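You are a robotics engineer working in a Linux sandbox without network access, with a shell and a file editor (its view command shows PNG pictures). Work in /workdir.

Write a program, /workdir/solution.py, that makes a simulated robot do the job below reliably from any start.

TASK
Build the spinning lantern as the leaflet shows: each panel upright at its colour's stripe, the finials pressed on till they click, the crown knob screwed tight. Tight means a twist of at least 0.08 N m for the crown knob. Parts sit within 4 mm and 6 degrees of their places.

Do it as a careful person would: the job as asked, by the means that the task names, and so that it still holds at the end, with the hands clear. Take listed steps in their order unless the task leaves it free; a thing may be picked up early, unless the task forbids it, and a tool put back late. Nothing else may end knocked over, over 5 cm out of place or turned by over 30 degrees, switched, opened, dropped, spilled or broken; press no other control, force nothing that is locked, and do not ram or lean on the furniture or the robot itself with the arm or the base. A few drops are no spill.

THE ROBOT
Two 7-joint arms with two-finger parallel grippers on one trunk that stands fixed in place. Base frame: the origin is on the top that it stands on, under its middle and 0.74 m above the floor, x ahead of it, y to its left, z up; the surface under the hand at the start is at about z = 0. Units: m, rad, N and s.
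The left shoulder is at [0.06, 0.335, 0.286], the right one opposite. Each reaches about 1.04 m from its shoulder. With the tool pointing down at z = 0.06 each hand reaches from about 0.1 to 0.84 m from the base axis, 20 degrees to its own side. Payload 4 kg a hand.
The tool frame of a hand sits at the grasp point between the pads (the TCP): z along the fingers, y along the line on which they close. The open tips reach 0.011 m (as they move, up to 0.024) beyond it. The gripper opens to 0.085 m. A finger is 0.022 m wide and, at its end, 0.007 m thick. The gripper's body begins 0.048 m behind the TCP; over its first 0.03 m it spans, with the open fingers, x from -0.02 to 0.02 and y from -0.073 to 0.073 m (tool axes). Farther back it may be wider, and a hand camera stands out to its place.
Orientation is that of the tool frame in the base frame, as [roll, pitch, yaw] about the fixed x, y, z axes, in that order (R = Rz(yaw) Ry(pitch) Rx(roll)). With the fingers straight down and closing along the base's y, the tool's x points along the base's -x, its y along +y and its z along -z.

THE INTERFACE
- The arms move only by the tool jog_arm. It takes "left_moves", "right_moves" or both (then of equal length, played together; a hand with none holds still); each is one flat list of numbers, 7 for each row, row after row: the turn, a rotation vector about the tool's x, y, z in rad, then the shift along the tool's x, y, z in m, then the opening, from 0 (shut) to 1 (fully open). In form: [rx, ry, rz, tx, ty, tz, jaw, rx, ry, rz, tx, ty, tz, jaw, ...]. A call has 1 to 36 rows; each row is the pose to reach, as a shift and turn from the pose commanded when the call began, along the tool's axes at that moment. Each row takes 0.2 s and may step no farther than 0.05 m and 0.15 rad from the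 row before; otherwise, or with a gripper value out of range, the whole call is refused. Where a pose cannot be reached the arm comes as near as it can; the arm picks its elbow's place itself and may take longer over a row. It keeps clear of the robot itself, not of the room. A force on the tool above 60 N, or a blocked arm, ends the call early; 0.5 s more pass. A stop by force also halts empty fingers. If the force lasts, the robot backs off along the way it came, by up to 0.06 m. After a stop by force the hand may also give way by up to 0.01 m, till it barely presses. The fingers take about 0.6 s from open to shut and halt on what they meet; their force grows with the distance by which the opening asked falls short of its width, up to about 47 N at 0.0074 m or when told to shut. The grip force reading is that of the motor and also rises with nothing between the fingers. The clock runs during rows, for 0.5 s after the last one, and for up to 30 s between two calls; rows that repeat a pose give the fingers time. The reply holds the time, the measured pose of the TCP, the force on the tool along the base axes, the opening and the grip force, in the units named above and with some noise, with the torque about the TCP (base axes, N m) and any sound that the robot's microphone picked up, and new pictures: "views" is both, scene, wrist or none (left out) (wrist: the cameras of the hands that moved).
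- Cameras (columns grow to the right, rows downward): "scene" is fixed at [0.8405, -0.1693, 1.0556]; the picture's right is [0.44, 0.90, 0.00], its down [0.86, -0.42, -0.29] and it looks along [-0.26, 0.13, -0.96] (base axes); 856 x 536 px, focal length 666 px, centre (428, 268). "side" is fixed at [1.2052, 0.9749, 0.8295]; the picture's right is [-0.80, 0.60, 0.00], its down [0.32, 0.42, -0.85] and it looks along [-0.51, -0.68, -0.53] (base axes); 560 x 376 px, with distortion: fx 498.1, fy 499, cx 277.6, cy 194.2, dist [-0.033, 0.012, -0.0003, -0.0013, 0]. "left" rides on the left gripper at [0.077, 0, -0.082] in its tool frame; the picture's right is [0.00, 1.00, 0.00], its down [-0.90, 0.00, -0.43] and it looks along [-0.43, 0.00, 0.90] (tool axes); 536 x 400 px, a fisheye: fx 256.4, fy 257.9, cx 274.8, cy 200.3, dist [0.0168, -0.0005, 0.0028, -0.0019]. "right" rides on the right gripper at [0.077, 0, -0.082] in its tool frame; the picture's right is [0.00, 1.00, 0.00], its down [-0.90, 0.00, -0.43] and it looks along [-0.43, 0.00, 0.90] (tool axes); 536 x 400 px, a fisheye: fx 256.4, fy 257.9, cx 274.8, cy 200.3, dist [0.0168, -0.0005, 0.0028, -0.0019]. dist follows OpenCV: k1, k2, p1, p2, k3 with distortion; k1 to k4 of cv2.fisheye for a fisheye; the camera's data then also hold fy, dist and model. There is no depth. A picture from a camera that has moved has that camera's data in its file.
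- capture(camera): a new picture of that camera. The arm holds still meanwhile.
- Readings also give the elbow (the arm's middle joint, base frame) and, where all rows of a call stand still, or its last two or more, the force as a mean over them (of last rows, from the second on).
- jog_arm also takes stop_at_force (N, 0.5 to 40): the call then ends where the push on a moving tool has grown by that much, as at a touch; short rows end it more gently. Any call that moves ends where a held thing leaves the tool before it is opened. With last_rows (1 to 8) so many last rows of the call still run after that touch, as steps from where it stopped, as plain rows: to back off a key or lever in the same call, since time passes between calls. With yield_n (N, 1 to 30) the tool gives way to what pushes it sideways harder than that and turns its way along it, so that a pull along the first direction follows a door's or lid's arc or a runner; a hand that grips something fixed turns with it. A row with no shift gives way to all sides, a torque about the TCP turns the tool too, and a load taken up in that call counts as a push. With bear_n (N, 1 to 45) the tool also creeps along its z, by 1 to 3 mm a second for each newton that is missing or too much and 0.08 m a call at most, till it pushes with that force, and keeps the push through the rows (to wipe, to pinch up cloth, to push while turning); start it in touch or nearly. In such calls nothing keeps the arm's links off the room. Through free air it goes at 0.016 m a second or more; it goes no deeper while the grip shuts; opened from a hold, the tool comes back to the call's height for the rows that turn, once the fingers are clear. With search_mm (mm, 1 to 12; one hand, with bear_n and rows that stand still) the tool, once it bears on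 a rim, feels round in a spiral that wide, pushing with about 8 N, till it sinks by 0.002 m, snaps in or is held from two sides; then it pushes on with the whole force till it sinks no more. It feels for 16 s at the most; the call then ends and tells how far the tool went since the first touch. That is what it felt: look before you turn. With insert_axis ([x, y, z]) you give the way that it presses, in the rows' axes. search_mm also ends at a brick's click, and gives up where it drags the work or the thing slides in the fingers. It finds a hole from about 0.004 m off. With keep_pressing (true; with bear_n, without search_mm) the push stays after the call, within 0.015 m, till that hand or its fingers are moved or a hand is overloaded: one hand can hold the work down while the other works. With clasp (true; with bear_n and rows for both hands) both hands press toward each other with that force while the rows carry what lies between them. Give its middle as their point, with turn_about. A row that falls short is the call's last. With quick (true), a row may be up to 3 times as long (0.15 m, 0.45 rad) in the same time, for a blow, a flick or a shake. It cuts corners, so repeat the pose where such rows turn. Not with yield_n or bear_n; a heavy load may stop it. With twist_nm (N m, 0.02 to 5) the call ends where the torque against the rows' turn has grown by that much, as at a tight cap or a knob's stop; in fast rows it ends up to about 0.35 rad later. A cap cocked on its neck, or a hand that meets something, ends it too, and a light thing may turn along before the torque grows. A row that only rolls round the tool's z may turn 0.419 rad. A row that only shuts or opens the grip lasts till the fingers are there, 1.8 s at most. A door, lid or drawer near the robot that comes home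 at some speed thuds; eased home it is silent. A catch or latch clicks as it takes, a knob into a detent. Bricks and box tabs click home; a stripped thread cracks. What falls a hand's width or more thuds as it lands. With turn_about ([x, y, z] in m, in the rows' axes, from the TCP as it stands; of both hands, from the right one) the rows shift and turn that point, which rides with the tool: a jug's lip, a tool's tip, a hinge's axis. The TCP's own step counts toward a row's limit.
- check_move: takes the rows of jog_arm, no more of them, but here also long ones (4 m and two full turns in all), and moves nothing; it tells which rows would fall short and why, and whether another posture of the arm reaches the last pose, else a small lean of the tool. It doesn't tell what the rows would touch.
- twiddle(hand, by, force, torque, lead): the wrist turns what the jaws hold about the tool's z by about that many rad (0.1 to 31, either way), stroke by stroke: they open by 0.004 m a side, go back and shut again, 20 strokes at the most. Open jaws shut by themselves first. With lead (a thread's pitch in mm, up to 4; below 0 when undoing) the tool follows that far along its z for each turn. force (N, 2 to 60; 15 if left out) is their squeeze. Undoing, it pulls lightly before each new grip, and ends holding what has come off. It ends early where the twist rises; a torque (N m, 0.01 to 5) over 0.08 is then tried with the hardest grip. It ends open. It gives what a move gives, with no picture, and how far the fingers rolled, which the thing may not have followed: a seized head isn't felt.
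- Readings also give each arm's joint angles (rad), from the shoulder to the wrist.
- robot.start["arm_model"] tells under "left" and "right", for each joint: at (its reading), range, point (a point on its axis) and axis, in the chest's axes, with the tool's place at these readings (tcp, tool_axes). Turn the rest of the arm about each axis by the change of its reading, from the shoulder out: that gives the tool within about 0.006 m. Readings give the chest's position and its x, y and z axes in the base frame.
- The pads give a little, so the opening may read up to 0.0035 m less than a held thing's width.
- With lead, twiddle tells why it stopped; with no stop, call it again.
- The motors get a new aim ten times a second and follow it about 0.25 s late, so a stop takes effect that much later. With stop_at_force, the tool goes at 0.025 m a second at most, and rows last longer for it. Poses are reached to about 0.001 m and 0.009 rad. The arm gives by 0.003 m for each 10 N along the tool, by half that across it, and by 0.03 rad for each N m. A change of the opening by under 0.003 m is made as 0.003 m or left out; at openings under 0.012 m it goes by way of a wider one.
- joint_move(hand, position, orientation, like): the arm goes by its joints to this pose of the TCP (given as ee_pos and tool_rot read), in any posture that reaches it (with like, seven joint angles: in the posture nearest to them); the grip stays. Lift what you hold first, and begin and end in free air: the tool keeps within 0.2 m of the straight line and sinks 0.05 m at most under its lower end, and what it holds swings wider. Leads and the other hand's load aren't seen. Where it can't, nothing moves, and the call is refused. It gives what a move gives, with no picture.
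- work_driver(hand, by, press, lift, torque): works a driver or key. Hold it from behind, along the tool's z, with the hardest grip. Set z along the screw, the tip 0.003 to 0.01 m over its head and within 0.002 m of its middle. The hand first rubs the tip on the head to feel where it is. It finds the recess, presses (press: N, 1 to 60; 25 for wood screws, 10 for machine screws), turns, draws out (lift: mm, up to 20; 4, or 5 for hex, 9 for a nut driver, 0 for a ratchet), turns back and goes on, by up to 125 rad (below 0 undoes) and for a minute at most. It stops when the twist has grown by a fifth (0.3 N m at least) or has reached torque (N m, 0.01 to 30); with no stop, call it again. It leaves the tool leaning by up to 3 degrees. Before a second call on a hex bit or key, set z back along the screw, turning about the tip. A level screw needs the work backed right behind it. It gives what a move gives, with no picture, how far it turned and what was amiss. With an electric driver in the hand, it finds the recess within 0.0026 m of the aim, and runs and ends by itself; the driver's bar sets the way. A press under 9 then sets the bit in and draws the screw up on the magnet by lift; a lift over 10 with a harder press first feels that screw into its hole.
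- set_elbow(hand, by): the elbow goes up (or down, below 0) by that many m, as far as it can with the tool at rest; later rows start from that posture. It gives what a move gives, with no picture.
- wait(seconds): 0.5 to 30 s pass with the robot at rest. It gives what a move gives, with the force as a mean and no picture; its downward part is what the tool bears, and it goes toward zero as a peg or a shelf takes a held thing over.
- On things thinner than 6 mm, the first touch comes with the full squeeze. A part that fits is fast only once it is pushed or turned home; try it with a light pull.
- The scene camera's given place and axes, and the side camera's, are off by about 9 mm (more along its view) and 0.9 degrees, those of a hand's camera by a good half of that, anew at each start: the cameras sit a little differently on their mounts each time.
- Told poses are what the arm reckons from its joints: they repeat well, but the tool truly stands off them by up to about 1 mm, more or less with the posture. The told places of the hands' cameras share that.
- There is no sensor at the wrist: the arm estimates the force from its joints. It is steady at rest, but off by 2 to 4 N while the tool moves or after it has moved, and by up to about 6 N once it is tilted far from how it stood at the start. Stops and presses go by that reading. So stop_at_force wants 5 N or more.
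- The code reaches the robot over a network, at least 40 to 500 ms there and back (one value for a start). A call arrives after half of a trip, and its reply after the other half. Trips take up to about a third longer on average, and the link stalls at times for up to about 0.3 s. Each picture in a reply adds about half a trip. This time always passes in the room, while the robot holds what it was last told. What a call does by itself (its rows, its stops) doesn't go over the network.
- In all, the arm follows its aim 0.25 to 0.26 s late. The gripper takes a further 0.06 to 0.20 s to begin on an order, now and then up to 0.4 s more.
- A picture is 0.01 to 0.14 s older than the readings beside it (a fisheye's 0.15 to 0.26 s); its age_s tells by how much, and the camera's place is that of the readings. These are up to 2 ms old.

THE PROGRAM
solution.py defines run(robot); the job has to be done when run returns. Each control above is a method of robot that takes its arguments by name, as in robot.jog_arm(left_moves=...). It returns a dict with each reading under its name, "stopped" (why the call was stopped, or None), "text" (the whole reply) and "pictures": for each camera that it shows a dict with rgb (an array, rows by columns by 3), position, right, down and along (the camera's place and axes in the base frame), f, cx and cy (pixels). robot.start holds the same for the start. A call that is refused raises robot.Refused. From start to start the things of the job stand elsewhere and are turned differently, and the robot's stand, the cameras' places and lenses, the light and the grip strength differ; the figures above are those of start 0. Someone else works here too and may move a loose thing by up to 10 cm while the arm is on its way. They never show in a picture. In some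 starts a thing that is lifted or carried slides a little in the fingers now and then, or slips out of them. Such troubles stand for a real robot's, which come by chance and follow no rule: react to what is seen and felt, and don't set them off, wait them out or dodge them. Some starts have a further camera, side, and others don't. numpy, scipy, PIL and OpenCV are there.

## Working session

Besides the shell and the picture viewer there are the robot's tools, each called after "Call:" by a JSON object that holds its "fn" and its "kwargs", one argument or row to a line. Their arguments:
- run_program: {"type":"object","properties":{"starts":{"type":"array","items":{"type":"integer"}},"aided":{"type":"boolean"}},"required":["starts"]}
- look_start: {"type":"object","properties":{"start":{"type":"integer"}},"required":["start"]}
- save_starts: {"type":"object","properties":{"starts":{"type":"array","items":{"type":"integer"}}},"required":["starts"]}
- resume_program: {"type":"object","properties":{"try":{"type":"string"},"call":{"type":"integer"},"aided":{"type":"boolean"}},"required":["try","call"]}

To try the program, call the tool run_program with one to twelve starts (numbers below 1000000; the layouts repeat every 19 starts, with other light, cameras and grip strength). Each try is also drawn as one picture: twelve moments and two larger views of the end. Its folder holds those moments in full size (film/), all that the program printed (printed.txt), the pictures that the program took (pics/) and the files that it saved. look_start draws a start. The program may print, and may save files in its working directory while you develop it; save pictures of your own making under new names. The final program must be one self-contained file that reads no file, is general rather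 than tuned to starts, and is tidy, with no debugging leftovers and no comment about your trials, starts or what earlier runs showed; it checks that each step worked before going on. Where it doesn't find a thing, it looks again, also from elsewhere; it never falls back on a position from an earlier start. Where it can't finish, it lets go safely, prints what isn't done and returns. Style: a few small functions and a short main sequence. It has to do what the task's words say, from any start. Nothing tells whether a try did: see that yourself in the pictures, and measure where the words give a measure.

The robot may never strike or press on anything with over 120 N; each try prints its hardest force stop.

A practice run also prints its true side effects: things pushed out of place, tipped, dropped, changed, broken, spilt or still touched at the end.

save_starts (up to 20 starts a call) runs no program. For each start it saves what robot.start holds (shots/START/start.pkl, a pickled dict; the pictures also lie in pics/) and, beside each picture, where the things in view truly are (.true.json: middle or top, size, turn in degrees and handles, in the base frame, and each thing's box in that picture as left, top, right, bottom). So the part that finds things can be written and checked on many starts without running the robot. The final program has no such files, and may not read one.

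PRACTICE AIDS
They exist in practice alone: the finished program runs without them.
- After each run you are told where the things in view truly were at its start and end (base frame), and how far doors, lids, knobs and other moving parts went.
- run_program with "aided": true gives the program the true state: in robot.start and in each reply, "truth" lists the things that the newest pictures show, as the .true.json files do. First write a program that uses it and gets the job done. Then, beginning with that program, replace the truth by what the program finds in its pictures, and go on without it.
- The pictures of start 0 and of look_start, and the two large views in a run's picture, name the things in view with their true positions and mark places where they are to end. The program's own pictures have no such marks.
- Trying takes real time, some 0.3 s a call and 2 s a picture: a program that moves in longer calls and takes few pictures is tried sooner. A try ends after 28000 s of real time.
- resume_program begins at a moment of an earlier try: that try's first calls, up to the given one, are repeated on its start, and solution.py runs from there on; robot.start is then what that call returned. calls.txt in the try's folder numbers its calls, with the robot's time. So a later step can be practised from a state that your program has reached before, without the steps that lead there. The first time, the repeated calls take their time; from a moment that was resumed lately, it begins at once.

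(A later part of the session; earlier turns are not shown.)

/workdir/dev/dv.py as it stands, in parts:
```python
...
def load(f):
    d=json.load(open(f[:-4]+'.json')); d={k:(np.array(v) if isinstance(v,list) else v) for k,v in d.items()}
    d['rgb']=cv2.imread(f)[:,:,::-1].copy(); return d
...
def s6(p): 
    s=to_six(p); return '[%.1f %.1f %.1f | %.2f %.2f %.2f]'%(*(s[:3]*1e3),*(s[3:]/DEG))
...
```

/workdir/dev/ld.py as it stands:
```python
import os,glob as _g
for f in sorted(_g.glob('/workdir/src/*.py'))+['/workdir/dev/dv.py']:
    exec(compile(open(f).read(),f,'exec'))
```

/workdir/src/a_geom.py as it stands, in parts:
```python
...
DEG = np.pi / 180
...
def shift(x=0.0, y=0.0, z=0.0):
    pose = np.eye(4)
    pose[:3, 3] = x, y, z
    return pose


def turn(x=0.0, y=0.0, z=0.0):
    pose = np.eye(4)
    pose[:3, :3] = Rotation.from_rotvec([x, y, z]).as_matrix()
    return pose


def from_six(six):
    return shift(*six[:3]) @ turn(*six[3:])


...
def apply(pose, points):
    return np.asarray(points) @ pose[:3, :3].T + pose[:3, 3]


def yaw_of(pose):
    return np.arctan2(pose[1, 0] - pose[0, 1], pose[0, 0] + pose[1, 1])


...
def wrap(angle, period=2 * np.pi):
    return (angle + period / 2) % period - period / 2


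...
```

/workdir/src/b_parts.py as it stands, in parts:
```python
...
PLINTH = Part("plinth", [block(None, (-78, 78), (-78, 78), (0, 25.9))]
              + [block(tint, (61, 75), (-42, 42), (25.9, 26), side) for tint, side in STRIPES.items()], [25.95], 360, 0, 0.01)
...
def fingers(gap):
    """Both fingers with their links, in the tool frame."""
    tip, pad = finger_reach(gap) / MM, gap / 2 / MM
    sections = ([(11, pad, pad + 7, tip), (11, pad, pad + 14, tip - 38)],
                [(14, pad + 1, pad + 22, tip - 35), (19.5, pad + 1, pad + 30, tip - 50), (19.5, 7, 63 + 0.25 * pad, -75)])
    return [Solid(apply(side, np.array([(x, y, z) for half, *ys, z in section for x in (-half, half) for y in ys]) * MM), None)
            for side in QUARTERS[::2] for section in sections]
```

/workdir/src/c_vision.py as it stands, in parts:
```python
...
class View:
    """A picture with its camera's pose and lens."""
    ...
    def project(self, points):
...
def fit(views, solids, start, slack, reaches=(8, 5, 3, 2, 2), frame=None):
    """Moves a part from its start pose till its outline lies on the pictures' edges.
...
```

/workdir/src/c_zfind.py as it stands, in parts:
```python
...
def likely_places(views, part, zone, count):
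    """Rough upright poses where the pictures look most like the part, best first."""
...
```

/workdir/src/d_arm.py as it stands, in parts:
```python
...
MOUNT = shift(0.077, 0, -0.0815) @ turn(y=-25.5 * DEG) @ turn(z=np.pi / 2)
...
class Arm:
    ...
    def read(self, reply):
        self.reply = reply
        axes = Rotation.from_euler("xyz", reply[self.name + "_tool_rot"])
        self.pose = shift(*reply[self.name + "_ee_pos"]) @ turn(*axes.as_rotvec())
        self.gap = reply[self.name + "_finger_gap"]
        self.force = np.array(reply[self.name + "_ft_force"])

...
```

Call:
{"fn": "run_program", "kwargs": {
  "starts": [4,5,6,7,8,9,10,11,12,13,14,15]
}}

```text
start 4: the program ran to its end; ended at 54 s after 38 calls; force stops 0; side effects: none; picture: runs/006_start4/film.png
truly, at the start (base frame, m): lantern plinth middle [0.502, 0.002, 0.013], turned 179.0 degrees; battery tea light middle [0.681, -0.216, 0.019], turned -13.0 degrees; battery tea light middle [0.693, -0.388, 0.019], turned -105.0 degrees; lantern spindle middle [0.563, 0.162, 0.068], turned 97.0 degrees; picture drum middle [0.637, -0.044, 0.02], turned -147.0 degrees; vane wheel middle [0.487, -0.19, 0.018], turned 90.0 degrees; grooved post middle [0.666, 0.174, 0.082], turned 97.0 degrees; grooved post middle [0.615, 0.168, 0.082], turned 97.0 degrees; grooved post middle [0.511, 0.156, 0.082], turned 97.0 degrees; grooved post middle [0.46, 0.15, 0.082], turned 97.0 degrees; red lantern panel middle [0.65, -0.325, 0.061], turned 90.0 degrees; yellow lantern panel middle [0.592, -0.325, 0.061], turned 90.0 degrees; green lantern panel middle [0.534, -0.325, 0.061], turned 90.0 degrees; blue lantern panel middle [0.476, -0.325, 0.061], turned 90.0 degrees;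 roof frame middle [0.491, 0.299, 0.023], turned 97.0 degrees; corner finial middle [0.639, 0.234, 0.016], turned -116.0 degrees
truly, at the end (base frame, m): lantern plinth middle [0.502, 0.002, 0.013], turned 179.0 degrees; battery tea light middle [0.681, -0.216, 0.019], turned -13.0 degrees; battery tea light middle [0.693, -0.388, 0.019], turned -105.0 degrees; lantern spindle middle [0.563, 0.162, 0.068], turned 97.0 degrees; picture drum middle [0.637, -0.044, 0.02], turned -147.0 degrees; vane wheel middle [0.487, -0.19, 0.018], turned 90.0 degrees; grooved post middle [0.666, 0.174, 0.082], turned 97.0 degrees; grooved post middle [0.615, 0.168, 0.082], turned 97.0 degrees; grooved post middle [0.511, 0.156, 0.082], turned 97.0 degrees; grooved post middle [0.46, 0.15, 0.082], turned 97.0 degrees; red lantern panel middle [0.65, -0.325, 0.061], turned 90.0 degrees; yellow lantern panel middle [0.592, -0.325, 0.061], turned 90.0 degrees; green lantern panel middle [0.534, -0.325, 0.061], turned 90.0 degrees; blue lantern panel middle [0.476, -0.325, 0.061], turned 90.0 degrees; roof frame middle [0.491, 0.299, 0.023], turned 97.0 degrees; corner finial middle [0.639, 0.234, 0.016], turned -116.0 degrees

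start 5: the program ran to its end; ended at 69 s after 38 calls; force stops 0; side effects: none; picture: runs/006_start5/film.png
truly, at the start (base frame, m): lantern plinth middle [0.606, 0.013, 0.013], turned 74.0 degrees; battery tea light middle [0.665, -0.22, 0.019], turned 90.0 degrees; battery tea light middle [0.665, -0.158, 0.019], turned 90.0 degrees; lantern spindle middle [0.556, 0.171, 0.068], turned 89.0 degrees; picture drum middle [0.581, -0.176, 0.028], turned -149.0 degrees; vane wheel middle [0.479, -0.149, 0.018], turned 95.0 degrees; grooved post middle [0.66, 0.169, 0.082], turned 89.0 degrees; grooved post middle [0.608, 0.17, 0.082], turned 89.0 degrees; grooved post middle [0.504, 0.172, 0.082], turned 89.0 degrees; grooved post middle [0.452, 0.173, 0.082], turned 89.0 degrees; red lantern panel middle [0.65, -0.325, 0.061], turned 90.0 degrees; yellow lantern panel middle [0.592, -0.325, 0.061], turned 90.0 degrees; green lantern panel middle [0.534, -0.325, 0.061], turned 90.0 degrees; blue lantern panel middle [0.476, -0.325, 0.061], turned 90.0 degrees; roof frame middle [0.504, 0.317, 0.023], turned 89.0 degrees; corner finial middle [0.635, 0.221, 0.016], turned 26.0 degrees
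truly, at the end (base frame, m): lantern plinth middle [0.606, 0.013, 0.013], turned 74.0 degrees; battery tea light middle [0.665, -0.22, 0.019], turned 90.0 degrees; battery tea light middle [0.665, -0.158, 0.019], turned 90.0 degrees; lantern spindle middle [0.556, 0.171, 0.068], turned 89.0 degrees; picture drum middle [0.581, -0.176, 0.028], turned -149.0 degrees; vane wheel middle [0.479, -0.149, 0.018], turned 95.0 degrees; grooved post middle [0.66, 0.169, 0.082], turned 89.0 degrees; grooved post middle [0.608, 0.17, 0.082], turned 89.0 degrees; grooved post middle [0.504, 0.172, 0.082], turned 89.0 degrees; grooved post middle [0.452, 0.173, 0.082], turned 89.0 degrees; red lantern panel middle [0.65, -0.325, 0.061], turned 90.0 degrees; yellow lantern panel middle [0.592, -0.325, 0.061], turned 90.0 degrees; green lantern panel middle [0.534, -0.325, 0.061], turned 90.0 degrees; blue lantern panel middle [0.476, -0.325, 0.061], turned 90.0 degrees; roof frame middle [0.504, 0.317, 0.023], turned 89.0 degrees; corner finial middle [0.635, 0.221, 0.016], turned 26.0 degrees

start 6: the program ran to its end; ended at 55 s after 38 calls; force stops 0; side effects: none; picture: runs/006_start6/film.png
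truly, at the start (base frame, m): lantern plinth middle [0.556, 0.081, 0.013], turned 177.0 degrees; battery tea light middle [0.704, -0.33, 0.016], turned 43.0 degrees; battery tea light middle [0.567, -0.186, 0.019], turned 36.0 degrees; lantern spindle middle [0.565, 0.22, 0.068], turned 90.0 degrees; picture drum middle [0.592, -0.118, 0.028], turned 161.0 degrees; vane wheel middle [0.463, -0.113, 0.018], turned -22.0 degrees; grooved post middle [0.669, 0.22, 0.082], turned 90.0 degrees; grooved post middle [0.617, 0.22, 0.082], turned 90.0 degrees; grooved post middle [0.513, 0.22, 0.082], turned 90.0 degrees; grooved post middle [0.461, 0.22, 0.082], turned 90.0 degrees; red lantern panel middle [0.65, -0.275, 0.061], turned 90.0 degrees; yellow lantern panel middle [0.592, -0.275, 0.061], turned 90.0 degrees; green lantern panel middle [0.534, -0.275, 0.061], turned 90.0 degrees; blue lantern panel middle [0.476, -0.275, 0.061], turned 90.0 degrees; roof frame middle [0.544, 0.434, 0.023], turned -85.0 degrees; corner finial middle [0.67, 0.28, 0.019], turned 90.0 degrees
truly, at the end (base frame, m): lantern plinth middle [0.556, 0.081, 0.013], turned 177.0 degrees; battery tea light middle [0.704, -0.33, 0.016], turned 43.0 degrees; battery tea light middle [0.567, -0.186, 0.019], turned 36.0 degrees; lantern spindle middle [0.565, 0.22, 0.068], turned 90.0 degrees; picture drum middle [0.592, -0.118, 0.028], turned 161.0 degrees; vane wheel middle [0.463, -0.113, 0.018], turned -22.0 degrees; grooved post middle [0.669, 0.22, 0.082], turned 90.0 degrees; grooved post middle [0.617, 0.22, 0.082], turned 90.0 degrees; grooved post middle [0.513, 0.22, 0.082], turned 90.0 degrees; grooved post middle [0.461, 0.22, 0.082], turned 90.0 degrees; red lantern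 panel middle [0.65, -0.275, 0.061], turned 90.0 degrees; yellow lantern panel middle [0.592, -0.275, 0.061], turned 90.0 degrees; green lantern panel middle [0.534, -0.275, 0.061], turned 90.0 degrees; blue lantern panel middle [0.476, -0.275, 0.061], turned 90.0 degrees; roof frame middle [0.544, 0.434, 0.023], turned -85.0 degrees; corner finial middle [0.67, 0.28, 0.019], turned 90.0 degrees

start 7: the program ran to its end; ended at 53 s after 38 calls; force stops 0; side effects: none; picture: runs/006_start7/film.png
truly, at the start (base frame, m): lantern plinth middle [0.534, 0.061, 0.013], turned -23.0 degrees; battery tea light middle [0.697, -0.208, 0.016], turned -35.0 degrees; battery tea light middle [0.683, -0.116, 0.019], turned 99.0 degrees; lantern spindle middle [0.555, 0.222, 0.068], turned 91.0 degrees; picture drum middle [0.581, -0.139, 0.028], turned 90.0 degrees; vane wheel middle [0.46, -0.111, 0.018], turned 47.0 degrees; grooved post middle [0.659, 0.223, 0.082], turned 91.0 degrees; grooved post middle [0.607, 0.223, 0.082], turned 91.0 degrees; grooved post middle [0.503, 0.221, 0.082], turned 91.0 degrees; grooved post middle [0.451, 0.221, 0.082], turned 91.0 degrees; red lantern panel middle [0.644, -0.274, 0.061], turned 90.0 degrees; yellow lantern panel middle [0.586, -0.274, 0.061], turned 90.0 degrees; green lantern panel middle [0.528, -0.273, 0.061], turned 90.0 degrees; blue lantern panel middle [0.47, -0.273, 0.061], turned 90.0 degrees; roof frame middle [0.472, 0.377, 0.023], turned -151.0 degrees; corner finial middle [0.66, 0.283, 0.019], turned 91.0 degrees
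truly, at the end (base frame, m): lantern plinth middle [0.534, 0.061, 0.013], turned -23.0 degrees; battery tea light middle [0.697, -0.208, 0.016], turned -35.0 degrees; battery tea light middle [0.683, -0.116, 0.019], turned 99.0 degrees; lantern spindle middle [0.555, 0.222, 0.068], turned 91.0 degrees; picture drum middle [0.581, -0.139, 0.028], turned 90.0 degrees; vane wheel middle [0.46, -0.111, 0.018], turned 47.0 degrees; grooved post middle [0.659, 0.223, 0.082], turned 91.0 degrees; grooved post middle [0.607, 0.223, 0.082], turned 91.0 degrees; grooved post middle [0.503, 0.221, 0.082], turned 91.0 degrees; grooved post middle [0.451, 0.221, 0.082], turned 91.0 degrees; red lantern panel middle [0.644, -0.274, 0.061], turned 90.0 degrees; yellow lantern panel middle [0.586, -0.274, 0.061], turned 90.0 degrees; green lantern panel middle [0.528, -0.273, 0.061], turned 90.0 degrees; blue lantern panel middle [0.47, -0.273, 0.061], turned 90.0 degrees; roof frame middle [0.472, 0.377, 0.023], turned -151.0 degrees; corner finial middle [0.66, 0.283, 0.019], turned 91.0 degrees

start 8: the program ran to its end; ended at 55 s after 38 calls; force stops 0; side effects: none; picture: runs/006_start8/film.png
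truly, at the start (base frame, m): lantern plinth middle [0.513, 0.113, 0.013], turned -86.0 degrees; battery tea light middle [0.678, -0.061, 0.019], turned -95.0 degrees; battery tea light middle [0.69, -0.174, 0.019], turned -96.0 degrees; lantern spindle middle [0.565, 0.27, 0.068], turned 90.0 degrees; picture drum middle [0.644, 0.002, 0.02], turned 96.0 degrees; vane wheel middle [0.523, -0.085, 0.018], turned 88.0 degrees; grooved post middle [0.669, 0.27, 0.082], turned 90.0 degrees; grooved post middle [0.617, 0.27, 0.082], turned 90.0 degrees; grooved post middle [0.513, 0.27, 0.082], turned 90.0 degrees; grooved post middle [0.461, 0.27, 0.082], turned 90.0 degrees; red lantern panel middle [0.65, -0.225, 0.061], turned 90.0 degrees; yellow lantern panel middle [0.592, -0.225, 0.061], turned 90.0 degrees; green lantern panel middle [0.534, -0.225, 0.061], turned 90.0 degrees; blue lantern panel middle [0.476, -0.225, 0.061], turned 90.0 degrees; roof frame middle [0.488, 0.456, 0.023], turned 19.0 degrees; corner finial middle [0.652, 0.332, 0.016], turned 1.0 degrees
truly, at the end (base frame, m): lantern plinth middle [0.513, 0.113, 0.013], turned -86.0 degrees; battery tea light middle [0.678, -0.061, 0.019], turned -95.0 degrees; battery tea light middle [0.69, -0.174, 0.019], turned -96.0 degrees; lantern spindle middle [0.565, 0.27, 0.068], turned 90.0 degrees; picture drum middle [0.644, 0.002, 0.02], turned 96.0 degrees; vane wheel middle [0.523, -0.085, 0.018], turned 88.0 degrees; grooved post middle [0.669, 0.27, 0.082], turned 90.0 degrees; grooved post middle [0.617, 0.27, 0.082], turned 90.0 degrees; grooved post middle [0.513, 0.27, 0.082], turned 90.0 degrees; grooved post middle [0.461, 0.27, 0.082], turned 90.0 degrees; red lantern panel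 middle [0.65, -0.225, 0.061], turned 90.0 degrees; yellow lantern panel middle [0.592, -0.225, 0.061], turned 90.0 degrees; green lantern panel middle [0.534, -0.225, 0.061], turned 90.0 degrees; blue lantern panel middle [0.476, -0.225, 0.061], turned 90.0 degrees; roof frame middle [0.488, 0.456, 0.023], turned 19.0 degrees; corner finial middle [0.652, 0.332, 0.016], turned 1.0 degrees

start 9: the program ran to its end; ended at 57 s after 38 calls; force stops 0; side effects: none; picture: runs/006_start9/film.png
truly, at the start (base frame, m): lantern plinth middle [0.503, 0.075, 0.013], turned -84.0 degrees; battery tea light middle [0.683, -0.069, 0.019], turned -29.0 degrees; battery tea light middle [0.706, -0.256, 0.015], turned -27.0 degrees; lantern spindle middle [0.565, 0.27, 0.068], turned 90.0 degrees; picture drum middle [0.614, -0.062, 0.028], turned -177.0 degrees; vane wheel middle [0.487, -0.09, 0.018], turned 90.0 degrees; grooved post middle [0.669, 0.27, 0.082], turned 90.0 degrees; grooved post middle [0.617, 0.27, 0.082], turned 90.0 degrees; grooved post middle [0.513, 0.27, 0.082], turned 90.0 degrees; grooved post middle [0.461, 0.27, 0.082], turned 90.0 degrees; red lantern panel middle [0.65, -0.225, 0.061], turned 90.0 degrees; yellow lantern panel middle [0.592, -0.225, 0.061], turned 90.0 degrees; green lantern panel middle [0.534, -0.225, 0.061], turned 90.0 degrees; blue lantern panel middle [0.476, -0.225, 0.061], turned 90.0 degrees; roof frame middle [0.455, 0.416, 0.023], turned -100.0 degrees; corner finial middle [0.663, 0.318, 0.016], turned -44.0 degrees
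truly, at the end (base frame, m): lantern plinth middle [0.503, 0.075, 0.013], turned -84.0 degrees; battery tea light middle [0.683, -0.069, 0.019], turned -29.0 degrees; battery tea light middle [0.706, -0.256, 0.015], turned -27.0 degrees; lantern spindle middle [0.565, 0.27, 0.068], turned 90.0 degrees; picture drum middle [0.614, -0.062, 0.028], turned -177.0 degrees; vane wheel middle [0.487, -0.09, 0.018], turned 90.0 degrees; grooved post middle [0.669, 0.27, 0.082], turned 90.0 degrees; grooved post middle [0.617, 0.27, 0.082], turned 90.0 degrees; grooved post middle [0.513, 0.27, 0.082], turned 90.0 degrees; grooved post middle [0.461, 0.27, 0.082], turned 90.0 degrees; red lantern panel middle [0.65, -0.225, 0.061], turned 90.0 degrees; yellow lantern panel middle [0.592, -0.225, 0.061], turned 90.0 degrees; green lantern panel middle [0.534, -0.225, 0.061], turned 90.0 degrees; blue lantern panel middle [0.476, -0.225, 0.061], turned 90.0 degrees; roof frame middle [0.455, 0.416, 0.023], turned -100.0 degrees; corner finial middle [0.663, 0.318, 0.016], turned -44.0 degrees

start 10: the program ran to its end; ended at 54 s after 38 calls; force stops 0; side effects: none; picture: runs/006_start10/film.png
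truly, at the start (base frame, m): lantern plinth middle [0.552, 0.107, 0.013], turned -82.0 degrees; battery tea light middle [0.712, -0.179, 0.014], turned 100.0 degrees; battery tea light middle [0.665, -0.058, 0.019], turned 90.0 degrees; lantern spindle middle [0.556, 0.269, 0.068], turned 93.0 degrees; picture drum middle [0.587, -0.09, 0.028], turned 90.0 degrees; vane wheel middle [0.482, -0.052, 0.018], turned -124.0 degrees; grooved post middle [0.66, 0.275, 0.082], turned 93.0 degrees; grooved post middle [0.608, 0.272, 0.082], turned 93.0 degrees; grooved post middle [0.504, 0.267, 0.082], turned 93.0 degrees; grooved post middle [0.452, 0.264, 0.082], turned 93.0 degrees; red lantern panel middle [0.65, -0.225, 0.061], turned 90.0 degrees; yellow lantern panel middle [0.592, -0.225, 0.061], turned 90.0 degrees; green lantern panel middle [0.534, -0.225, 0.061], turned 90.0 degrees; blue lantern panel middle [0.476, -0.225, 0.061], turned 90.0 degrees; roof frame middle [0.459, 0.475, 0.023], turned 71.0 degrees; corner finial middle [0.658, 0.335, 0.019], turned 93.0 degrees
truly, at the end (base frame, m): lantern plinth middle [0.552, 0.107, 0.013], turned -82.0 degrees; battery tea light middle [0.712, -0.179, 0.014], turned 100.0 degrees; battery tea light middle [0.665, -0.058, 0.019], turned 90.0 degrees; lantern spindle middle [0.556, 0.269, 0.068], turned 93.0 degrees; picture drum middle [0.587, -0.09, 0.028], turned 90.0 degrees; vane wheel middle [0.482, -0.052, 0.018], turned -124.0 degrees; grooved post middle [0.66, 0.275, 0.082], turned 93.0 degrees; grooved post middle [0.608, 0.272, 0.082], turned 93.0 degrees; grooved post middle [0.504, 0.267, 0.082], turned 93.0 degrees; grooved post middle [0.452, 0.264, 0.082], turned 93.0 degrees;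 red lantern panel middle [0.65, -0.225, 0.061], turned 90.0 degrees; yellow lantern panel middle [0.592, -0.225, 0.061], turned 90.0 degrees; green lantern panel middle [0.534, -0.225, 0.061], turned 90.0 degrees; blue lantern panel middle [0.476, -0.225, 0.061], turned 90.0 degrees; roof frame middle [0.459, 0.475, 0.023], turned 71.0 degrees; corner finial middle [0.658, 0.335, 0.019], turned 93.0 degrees

start 11: the program ran to its end; ended at 63 s after 38 calls; force stops 0; side effects: none; picture: runs/006_start11/film.png
truly, at the start (base frame, m): lantern plinth middle [0.51, 0.009, 0.013], turned 100.0 degrees; battery tea light middle [0.705, -0.267, 0.016], turned 1.0 degrees; battery tea light middle [0.706, -0.137, 0.015], turned 19.0 degrees; lantern spindle middle [0.556, 0.171, 0.068], turned 88.0 degrees; picture drum middle [0.621, -0.138, 0.028], turned -76.0 degrees; vane wheel middle [0.492, -0.16, 0.018], turned -145.0 degrees; grooved post middle [0.66, 0.168, 0.082], turned 88.0 degrees; grooved post middle [0.608, 0.17, 0.082], turned 88.0 degrees; grooved post middle [0.504, 0.173, 0.082], turned 88.0 degrees; grooved post middle [0.452, 0.174, 0.082], turned 88.0 degrees; red lantern panel middle [0.65, -0.325, 0.061], turned 90.0 degrees; yellow lantern panel middle [0.592, -0.325, 0.061], turned 90.0 degrees; green lantern panel middle [0.534, -0.325, 0.061], turned 90.0 degrees; blue lantern panel middle [0.476, -0.325, 0.061], turned 90.0 degrees; roof frame middle [0.456, 0.361, 0.023], turned 15.0 degrees; corner finial middle [0.624, 0.24, 0.016], turned -129.0 degrees
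truly, at the end (base frame, m): lantern plinth middle [0.51, 0.009, 0.013], turned 100.0 degrees; battery tea light middle [0.705, -0.267, 0.016], turned 1.0 degrees; battery tea light middle [0.706, -0.137, 0.015], turned 19.0 degrees; lantern spindle middle [0.556, 0.171, 0.068], turned 88.0 degrees; picture drum middle [0.621, -0.138, 0.028], turned -76.0 degrees; vane wheel middle [0.492, -0.16, 0.018], turned -145.0 degrees; grooved post middle [0.66, 0.168, 0.082], turned 88.0 degrees; grooved post middle [0.608, 0.17, 0.082], turned 88.0 degrees; grooved post middle [0.504, 0.173, 0.082], turned 88.0 degrees; grooved post middle [0.452, 0.174, 0.082], turned 88.0 degrees; red lantern panel middle [0.65, -0.325, 0.061], turned 90.0 degrees; yellow lantern panel middle [0.592, -0.325, 0.061], turned 90.0 degrees; green lantern panel middle [0.534, -0.325, 0.061], turned 90.0 degrees; blue lantern panel middle [0.476, -0.325, 0.061], turned 90.0 degrees; roof frame middle [0.456, 0.361, 0.023], turned 15.0 degrees; corner finial middle [0.624, 0.24, 0.016], turned -129.0 degrees

start 12: the program ran to its end; ended at 67 s after 38 calls; force stops 0; side effects: none; picture: runs/006_start12/film.png
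truly, at the start (base frame, m): lantern plinth middle [0.555, 0.077, 0.013], turned 89.0 degrees; battery tea light middle [0.705, -0.122, 0.016], turned -44.0 degrees; battery tea light middle [0.712, -0.243, 0.014], turned 155.0 degrees; lantern spindle middle [0.565, 0.216, 0.068], turned 92.0 degrees; picture drum middle [0.627, -0.059, 0.025], turned -104.0 degrees; vane wheel middle [0.478, -0.103, 0.018], turned -52.0 degrees; grooved post middle [0.669, 0.22, 0.082], turned 92.0 degrees; grooved post middle [0.617, 0.218, 0.082], turned 92.0 degrees; grooved post middle [0.513, 0.214, 0.082], turned 92.0 degrees; grooved post middle [0.461, 0.212, 0.082], turned 92.0 degrees; red lantern panel middle [0.65, -0.275, 0.061], turned 90.0 degrees; yellow lantern panel middle [0.592, -0.275, 0.061], turned 90.0 degrees; green lantern panel middle [0.534, -0.275, 0.061], turned 90.0 degrees; blue lantern panel middle [0.476, -0.275, 0.061], turned 90.0 degrees; roof frame middle [0.461, 0.394, 0.023], turned -168.0 degrees; corner finial middle [0.643, 0.258, 0.016], turned 60.0 degrees
truly, at the end (base frame, m): lantern plinth middle [0.555, 0.077, 0.013], turned 89.0 degrees; battery tea light middle [0.705, -0.122, 0.016], turned -44.0 degrees; battery tea light middle [0.712, -0.243, 0.014], turned 155.0 degrees; lantern spindle middle [0.565, 0.216, 0.068], turned 92.0 degrees; picture drum middle [0.627, -0.059, 0.025], turned -104.0 degrees; vane wheel middle [0.478, -0.103, 0.018], turned -52.0 degrees; grooved post middle [0.669, 0.22, 0.082], turned 92.0 degrees; grooved post middle [0.617, 0.218, 0.082], turned 92.0 degrees; grooved post middle [0.513, 0.214, 0.082], turned 92.0 degrees; grooved post middle [0.461, 0.212, 0.082], turned 92.0 degrees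; red lantern panel middle [0.65, -0.275, 0.061], turned 90.0 degrees; yellow lantern panel middle [0.592, -0.275, 0.061], turned 90.0 degrees; green lantern panel middle [0.534, -0.275, 0.061], turned 90.0 degrees; blue lantern panel middle [0.476, -0.275, 0.061], turned 90.0 degrees; roof frame middle [0.461, 0.394, 0.023], turned -168.0 degrees; corner finial middle [0.643, 0.258, 0.016], turned 60.0 degrees

start 13: the program ran to its end; ended at 55 s after 38 calls; force stops 0; side effects: none; picture: runs/006_start13/film.png
truly, at the start (base frame, m): lantern plinth middle [0.568, 0.111, 0.013], turned 165.0 degrees; battery tea light middle [0.704, -0.277, 0.016], turned -13.0 degrees; battery tea light middle [0.705, -0.21, 0.016], turned 71.0 degrees; lantern spindle middle [0.565, 0.27, 0.068], turned 90.0 degrees; picture drum middle [0.632, -0.064, 0.028], turned 90.0 degrees; vane wheel middle [0.487, -0.09, 0.018], turned 90.0 degrees; grooved post middle [0.669, 0.27, 0.082], turned 90.0 degrees; grooved post middle [0.617, 0.27, 0.082], turned 90.0 degrees; grooved post middle [0.513, 0.27, 0.082], turned 90.0 degrees; grooved post middle [0.461, 0.27, 0.082], turned 90.0 degrees; red lantern panel middle [0.65, -0.225, 0.061], turned 90.0 degrees; yellow lantern panel middle [0.592, -0.225, 0.061], turned 90.0 degrees; green lantern panel middle [0.534, -0.225, 0.061], turned 90.0 degrees; blue lantern panel middle [0.476, -0.225, 0.061], turned 90.0 degrees; roof frame middle [0.456, 0.472, 0.023], turned -159.0 degrees; corner finial middle [0.67, 0.33, 0.019], turned 90.0 degrees
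truly, at the end (base frame, m): lantern plinth middle [0.568, 0.111, 0.013], turned 165.0 degrees; battery tea light middle [0.704, -0.277, 0.016], turned -13.0 degrees; battery tea light middle [0.705, -0.21, 0.016], turned 71.0 degrees; lantern spindle middle [0.565, 0.27, 0.068], turned 90.0 degrees; picture drum middle [0.632, -0.064, 0.028], turned 90.0 degrees; vane wheel middle [0.487, -0.09, 0.018], turned 90.0 degrees; grooved post middle [0.669, 0.27, 0.082], turned 90.0 degrees; grooved post middle [0.617, 0.27, 0.082], turned 90.0 degrees; grooved post middle [0.513, 0.27, 0.082], turned 90.0 degrees; grooved post middle [0.461, 0.27, 0.082], turned 90.0 degrees; red lantern panel middle [0.65, -0.225, 0.061], turned 90.0 degrees; yellow lantern panel middle [0.592, -0.225, 0.061], turned 90.0 degrees; green lantern panel middle [0.534, -0.225, 0.061], turned 90.0 degrees; blue lantern panel middle [0.476, -0.225, 0.061], turned 90.0 degrees; roof frame middle [0.456, 0.472, 0.023], turned -159.0 degrees; corner finial middle [0.67, 0.33, 0.019], turned 90.0 degrees

start 14: the program ran to its end; ended at 66 s after 38 calls; force stops 0; side effects: none; picture: runs/006_start14/film.png
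truly, at the start (base frame, m): lantern plinth middle [0.546, 0.014, 0.013], turned -7.0 degrees; battery tea light middle [0.693, -0.232, 0.019], turned -177.0 degrees; battery tea light middle [0.703, -0.17, 0.019], turned 43.0 degrees; lantern spindle middle [0.557, 0.168, 0.068], turned 88.0 degrees; picture drum middle [0.612, -0.173, 0.028], turned -177.0 degrees; vane wheel middle [0.513, -0.144, 0.018], turned -165.0 degrees; grooved post middle [0.661, 0.165, 0.082], turned 88.0 degrees; grooved post middle [0.609, 0.166, 0.082], turned 88.0 degrees; grooved post middle [0.505, 0.169, 0.082], turned 88.0 degrees; grooved post middle [0.453, 0.171, 0.082], turned 88.0 degrees; red lantern panel middle [0.683, -0.32, 0.061], turned 89.0 degrees; yellow lantern panel middle [0.625, -0.319, 0.061], turned 89.0 degrees; green lantern panel middle [0.567, -0.318, 0.061], turned 89.0 degrees; blue lantern panel middle [0.509, -0.316, 0.061], turned 89.0 degrees; roof frame middle [0.48, 0.359, 0.023], turned -144.0 degrees; corner finial middle [0.664, 0.225, 0.019], turned 88.0 degrees
truly, at the end (base frame, m): lantern plinth middle [0.546, 0.014, 0.013], turned -7.0 degrees; battery tea light middle [0.693, -0.232, 0.019], turned -177.0 degrees; battery tea light middle [0.703, -0.17, 0.019], turned 43.0 degrees; lantern spindle middle [0.557, 0.168, 0.068], turned 88.0 degrees; picture drum middle [0.612, -0.173, 0.028], turned -177.0 degrees; vane wheel middle [0.513, -0.144, 0.018], turned -165.0 degrees; grooved post middle [0.661, 0.165, 0.082], turned 88.0 degrees; grooved post middle [0.609, 0.166, 0.082], turned 88.0 degrees; grooved post middle [0.505, 0.169, 0.082], turned 88.0 degrees; grooved post middle [0.453, 0.171, 0.082], turned 88.0 degrees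; red lantern panel middle [0.683, -0.32, 0.061], turned 89.0 degrees; yellow lantern panel middle [0.625, -0.319, 0.061], turned 89.0 degrees; green lantern panel middle [0.567, -0.318, 0.061], turned 89.0 degrees; blue lantern panel middle [0.509, -0.316, 0.061], turned 89.0 degrees; roof frame middle [0.48, 0.359, 0.023], turned -144.0 degrees; corner finial middle [0.664, 0.225, 0.019], turned 88.0 degrees

start 15: the program ran to its end; ended at 58 s after 38 calls; force stops 0; side effects: none; picture: runs/006_start15/film.png
truly, at the start (base frame, m): lantern plinth middle [0.57, 0.019, 0.013], turned 165.0 degrees; battery tea light middle [0.695, -0.384, 0.015], turned 20.0 degrees; battery tea light middle [0.67, -0.186, 0.019], turned 22.0 degrees; lantern spindle middle [0.552, 0.168, 0.068], turned 88.0 degrees; picture drum middle [0.594, -0.136, 0.028], turned -138.0 degrees; vane wheel middle [0.495, -0.141, 0.018], turned 162.0 degrees; grooved post middle [0.656, 0.164, 0.082], turned 88.0 degrees; grooved post middle [0.604, 0.166, 0.082], turned 88.0 degrees; grooved post middle [0.5, 0.169, 0.082], turned 88.0 degrees; grooved post middle [0.448, 0.171, 0.082], turned 88.0 degrees; red lantern panel middle [0.642, -0.325, 0.061], turned 87.0 degrees; yellow lantern panel middle [0.584, -0.322, 0.061], turned 87.0 degrees; green lantern panel middle [0.526, -0.319, 0.061], turned 87.0 degrees; blue lantern panel middle [0.468, -0.316, 0.061], turned 87.0 degrees; roof frame middle [0.51, 0.364, 0.023], turned 70.0 degrees; corner finial middle [0.659, 0.224, 0.019], turned 88.0 degrees
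truly, at the end (base frame, m): lantern plinth middle [0.57, 0.019, 0.013], turned 165.0 degrees; battery tea light middle [0.695, -0.384, 0.015], turned 20.0 degrees; battery tea light middle [0.67, -0.186, 0.019], turned 22.0 degrees; lantern spindle middle [0.552, 0.168, 0.068], turned 88.0 degrees; picture drum middle [0.594, -0.136, 0.028], turned -138.0 degrees; vane wheel middle [0.495, -0.141, 0.018], turned 162.0 degrees; grooved post middle [0.656, 0.164, 0.082], turned 88.0 degrees; grooved post middle [0.604, 0.166, 0.082], turned 88.0 degrees; grooved post middle [0.5, 0.169, 0.082], turned 88.0 degrees; grooved post middle [0.448, 0.171, 0.082], turned 88.0 degrees; red lantern panel middle [0.642, -0.325, 0.061], turned 87.0 degrees; yellow lantern panel middle [0.584, -0.322, 0.061], turned 87.0 degrees; green lantern panel middle [0.526, -0.319, 0.061], turned 87.0 degrees; blue lantern panel middle [0.468, -0.316, 0.061], turned 87.0 degrees; roof frame middle [0.51, 0.364, 0.023], turned 70.0 degrees; corner finial middle [0.659, 0.224, 0.019], turned 88.0 degrees
```

```bash
cd /workdir/runs; for d in 006_*; do stat -c '%y' $d/solution.py $d/shots.pkl | cut -c12-19 | tr '\n' ' '; echo $d; done
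```

```text
20:11:30 20:13:23 006_start10
20:11:31 20:13:42 006_start11
20:11:55 20:14:03 006_start12
20:12:02 20:13:58 006_start13
20:11:34 20:13:53 006_start14
20:11:32 20:13:41 006_start15
20:12:04 20:13:59 006_start4
20:11:06 20:13:36 006_start5
20:11:10 20:13:15 006_start6
20:11:08 20:13:02 006_start7
20:12:00 20:14:01 006_start8
20:11:06 20:13:16 006_start9
```

```bash
cd /workdir && cat >> dev/dv.py <<'EOF'
def dataset(k):
    d=glob.glob(f'/workdir/runs/00[56]_start{k}')[0]
    S=pickle.load(open(d+'/shots.pkl','rb'))
    for s in S:
        v=View(s['pic'],s['pose']@MOUNT); v.tool=s['pose']; v.blockers=[(fingers(s['gap']),s['pose'])]; s['view']=v
    tr=json.load(open(f'/workdir/shots/{k}/pics/000_scene.true.json'))['things']
    return S,tr
EOF
cat > /tmp/t5.py <<'EOF'
exec(open('/workdir/dev/ld.py').read())
import time
def around(pose,r): return pose[:2,3]+[[-r],[r]]
CAL={}
for k in range(1,16):
    S,tr=dataset(k)
    t=[x for x in tr if 'plinth' in x['name']][0]
    C=shift(*t['centre'][:2])@turn(z=t['yaw']*DEG)
    for h in ('right','left'):
        V=[s['view'] for s in S if s['hand']==h and s['label']=='cal']
        t0=time.time()
        F=[fit([v],PLINTH.solids,likely_places([v],PLINTH,around(C,.11),1)[0][0],[.01,.01,.02,.03,.03,.1],reaches=(10,8,5,3,2,2)) for v in V]
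        marks=np.array([[x,y,.026] for x in(-.06,.06) for y in (-.06,.06)])
        seen=[v.project(apply(f.pose,marks)) for v,f in zip(V,F)]
        def res(x):
            for v in V: v.pose=v.tool@MOUNT@from_six(x[:6])
            return np.concatenate([(v.project(apply(shift(*x[6:8])@turn(z=x[8]),marks))-p).ravel() for v,p in zip(V,seen)])
        r=least_squares(res,np.r_[np.zeros(6),F[0].pose[:2,3],yaw_of(F[0].pose)],x_scale=.001)
        CAL[k,h]=MOUNT@from_six(r.x[:6])
        print(k,h[0],[round(f.support,2) for f in F],s6(from_six(r.x[:6])),((r.x[6:8]-C[:2,3])*1e3).round(1),round(wrap(r.x[8]-t['yaw']*DEG)/DEG,1),'rms px',res(r.x).reshape(4,-1).std(1).round(2),round(time.time()-t0,1))
pickle.dump(CAL,open('/workdir/dev/cal.pkl','wb'))
EOF
python3 /tmp/t5.py
```

```text
1 r [0.76, 0.82, 0.78, 0.83] [3.2 -2.3 7.3 | 0.11 -0.40 -0.60] [ 0.7 -0.4] 1.4 rms px [0.67 0.68 0.27 0.27] 2.0
1 l [0.75, 0.85, 0.77, 0.82] [5.9 -0.2 12.5 | -0.55 0.69 -1.26] [ 1.  -0.9] 1.9 rms px [0.61 0.17 0.27 0.67] 1.9
2 r [0.72, 0.84, 0.98, 0.93] [3.6 5.0 7.4 | 0.53 0.42 0.19] [-0.5 -0.4] 0.1 rms px [0.91 0.28 0.26 0.27] 1.9
2 l [0.88, 0.92, 0.98, 0.75] [3.1 1.3 -4.6 | -0.91 0.69 -0.05] [-1.1 -0.6] 0.2 rms px [0.07 0.05 0.08 0.08] 1.9
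3 r [0.73, 0.85, 0.98, 0.92] [-1.3 2.4 -1.7 | 0.18 -0.20 0.81] [ 0.4 -0.4] -0.9 rms px [0.83 0.17 0.24 0.21] 1.9
3 l [0.89, 0.92, 0.98, 0.77] [0.8 -0.8 -4.3 | -0.47 -0.20 -0.25] [1.7 0.1] 0.6 rms px [0.39 0.39 0.22 0.17] 1.9
4 r [0.64, 0.83, 0.98, 0.87] [-4.7 -2.3 -3.3 | -0.20 2.01 -3.92] [0.8 1.9] 4.2 rms px [1.   0.24 0.23 0.15] 1.9
4 l [0.85, 0.87, 0.98, 0.78] [-3.8 -2.8 3.8 | -0.37 1.23 -0.97] [-0.1  1.5] 0.9 rms px [0.18 0.1  0.15 0.78] 1.9
5 r [0.91, 0.92, 0.9, 0.91] [2.3 1.0 7.7 | -0.45 0.31 -1.07] [-0.7  0.3] 0.7 rms px [0.15 0.13 0.12 0.14] 1.9
5 l [0.95, 0.87, 0.91, 0.93] [-3.2 -2.6 -2.7 | -0.41 0.27 -1.60] [-0.7 -0.4] 0.6 rms px [0.11 0.11 0.05 0.06] 1.9
6 r [0.77, 0.98, 1.0, 0.96] [3.7 0.1 6.2 | -0.35 0.32 -0.52] [0.2 0.3] 0.5 rms px [0.07 0.1  0.08 0.07] 1.9
6 l [0.88, 0.96, 1.0, 0.98] [0.8 6.1 -1.6 | 0.44 0.31 -0.79] [0.  0.3] 1.2 rms px [0.1  0.07 0.04 0.07] 1.9
7 r [0.68, 0.71, 0.82, 0.88] [-0.0 6.5 -2.0 | 0.61 0.24 -0.31] [ 0.4 -0.8] 0.9 rms px [1.   0.86 0.56 0.46] 1.9
7 l [0.88, 0.92, 0.84, 0.71] [3.2 3.6 5.4 | -0.92 -0.99 1.78] [0.6 0.4] -1.8 rms px [0.13 0.2  0.33 0.9 ] 1.9
8 r [0.7, 0.81, 0.86, 0.77] [5.7 4.4 8.1 | -0.37 0.12 -0.49] [ 0.4 -0.7] 0.1 rms px [0.75 0.36 0.23 0.29] 1.9
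8 l [0.77, 0.8, 0.88, 0.8] [0.3 4.2 3.9 | 0.15 0.29 -1.19] [-0.6 -0.2] 1.1 rms px [0.06 0.12 0.09 0.08] 1.9
9 r [0.78, 0.79, 0.86, 0.85] [-3.0 2.0 -1.0 | 0.03 0.53 -0.98] [-0.4  0.1] 1.7 rms px [0.69 0.18 0.13 0.2 ] 1.9
9 l [0.8, 0.83, 0.86, 0.79] [-1.6 3.2 -6.7 | -0.20 -0.51 -0.05] [-0.5 -0.7] 0.2 rms px [0.09 0.08 0.06 0.06] 1.6
10 r [0.75, 0.78, 0.84, 0.78] [-0.4 5.2 -3.4 | -0.27 0.66 -0.32] [-0.6  0.8] 0.4 rms px [0.61 0.42 0.29 0.22] 1.7
10 l [0.74, 0.79, 0.84, 0.77] [-0.7 -0.2 -2.8 | -0.10 -0.47 0.28] [-0.4  0.1] -0.3 rms px [0.14 0.15 0.1  0.29] 1.7
11 r [0.92, 0.9, 0.93, 0.89] [-6.2 -3.9 -11.1 | -0.19 0.04 0.46] [-0.8 -0.3] -0.2 rms px [0.2  0.15 0.13 0.13] 1.7
11 l [0.93, 0.88, 0.94, 0.9] [3.8 -0.2 -3.2 | 0.03 0.46 -0.38] [ 0.2 -0.2] -0.4 rms px [0.11 0.15 0.06 0.11] 1.8
12 r [0.89, 0.86, 0.87, 0.87] [-2.4 -2.5 0.9 | -0.31 0.62 -1.35] [-1.7 -1.1] 1.6 rms px [0.13 0.1  0.05 0.08] 1.7
12 l [0.92, 0.94, 0.94, 0.92] [-0.6 -0.9 -4.1 | -0.10 -0.23 0.70] [-1.3 -0.1] -0.6 rms px [0.18 0.16 0.1  0.08] 1.7
13 r [0.84, 0.92, 0.99, 0.87] [0.0 5.0 6.2 | -0.65 -0.44 0.14] [-0.1 -0.5] -0.5 rms px [0.12 0.09 0.08 0.11] 1.7
13 l [0.93, 0.87, 0.99, 0.91] [0.0 4.4 -5.2 | -0.50 0.16 -0.18] [-0.4 -0.3] 0.5 rms px [0.12 0.13 0.13 0.07] 1.7
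14 r [0.75, 0.72, 0.88, 0.97] [-0.6 0.5 -3.0 | -0.26 -0.35 -0.78] [ 0.2 -0.2] 0.5 rms px [0.56 0.85 0.47 0.23] 1.7
14 l [0.89, 0.98, 0.9, 0.71] [2.1 3.1 4.6 | -0.18 -0.22 0.33] [-0.2 -0.4] -0.4 rms px [0.13 0.2  0.41 1.03] 1.7
15 r [0.75, 0.89, 0.99, 0.88] [4.5 -3.7 1.9 | 0.37 0.87 -0.73] [-0.2 -0.1] 1.5 rms px [0.12 0.1  0.07 0.07] 1.7
15 l [0.87, 0.88, 0.99, 0.91] [5.4 -0.2 6.5 | -0.12 0.53 -0.62] [-0.4 -0.3] 1.0 rms px [0.09 0.04 0.09 0.11] 1.7
```

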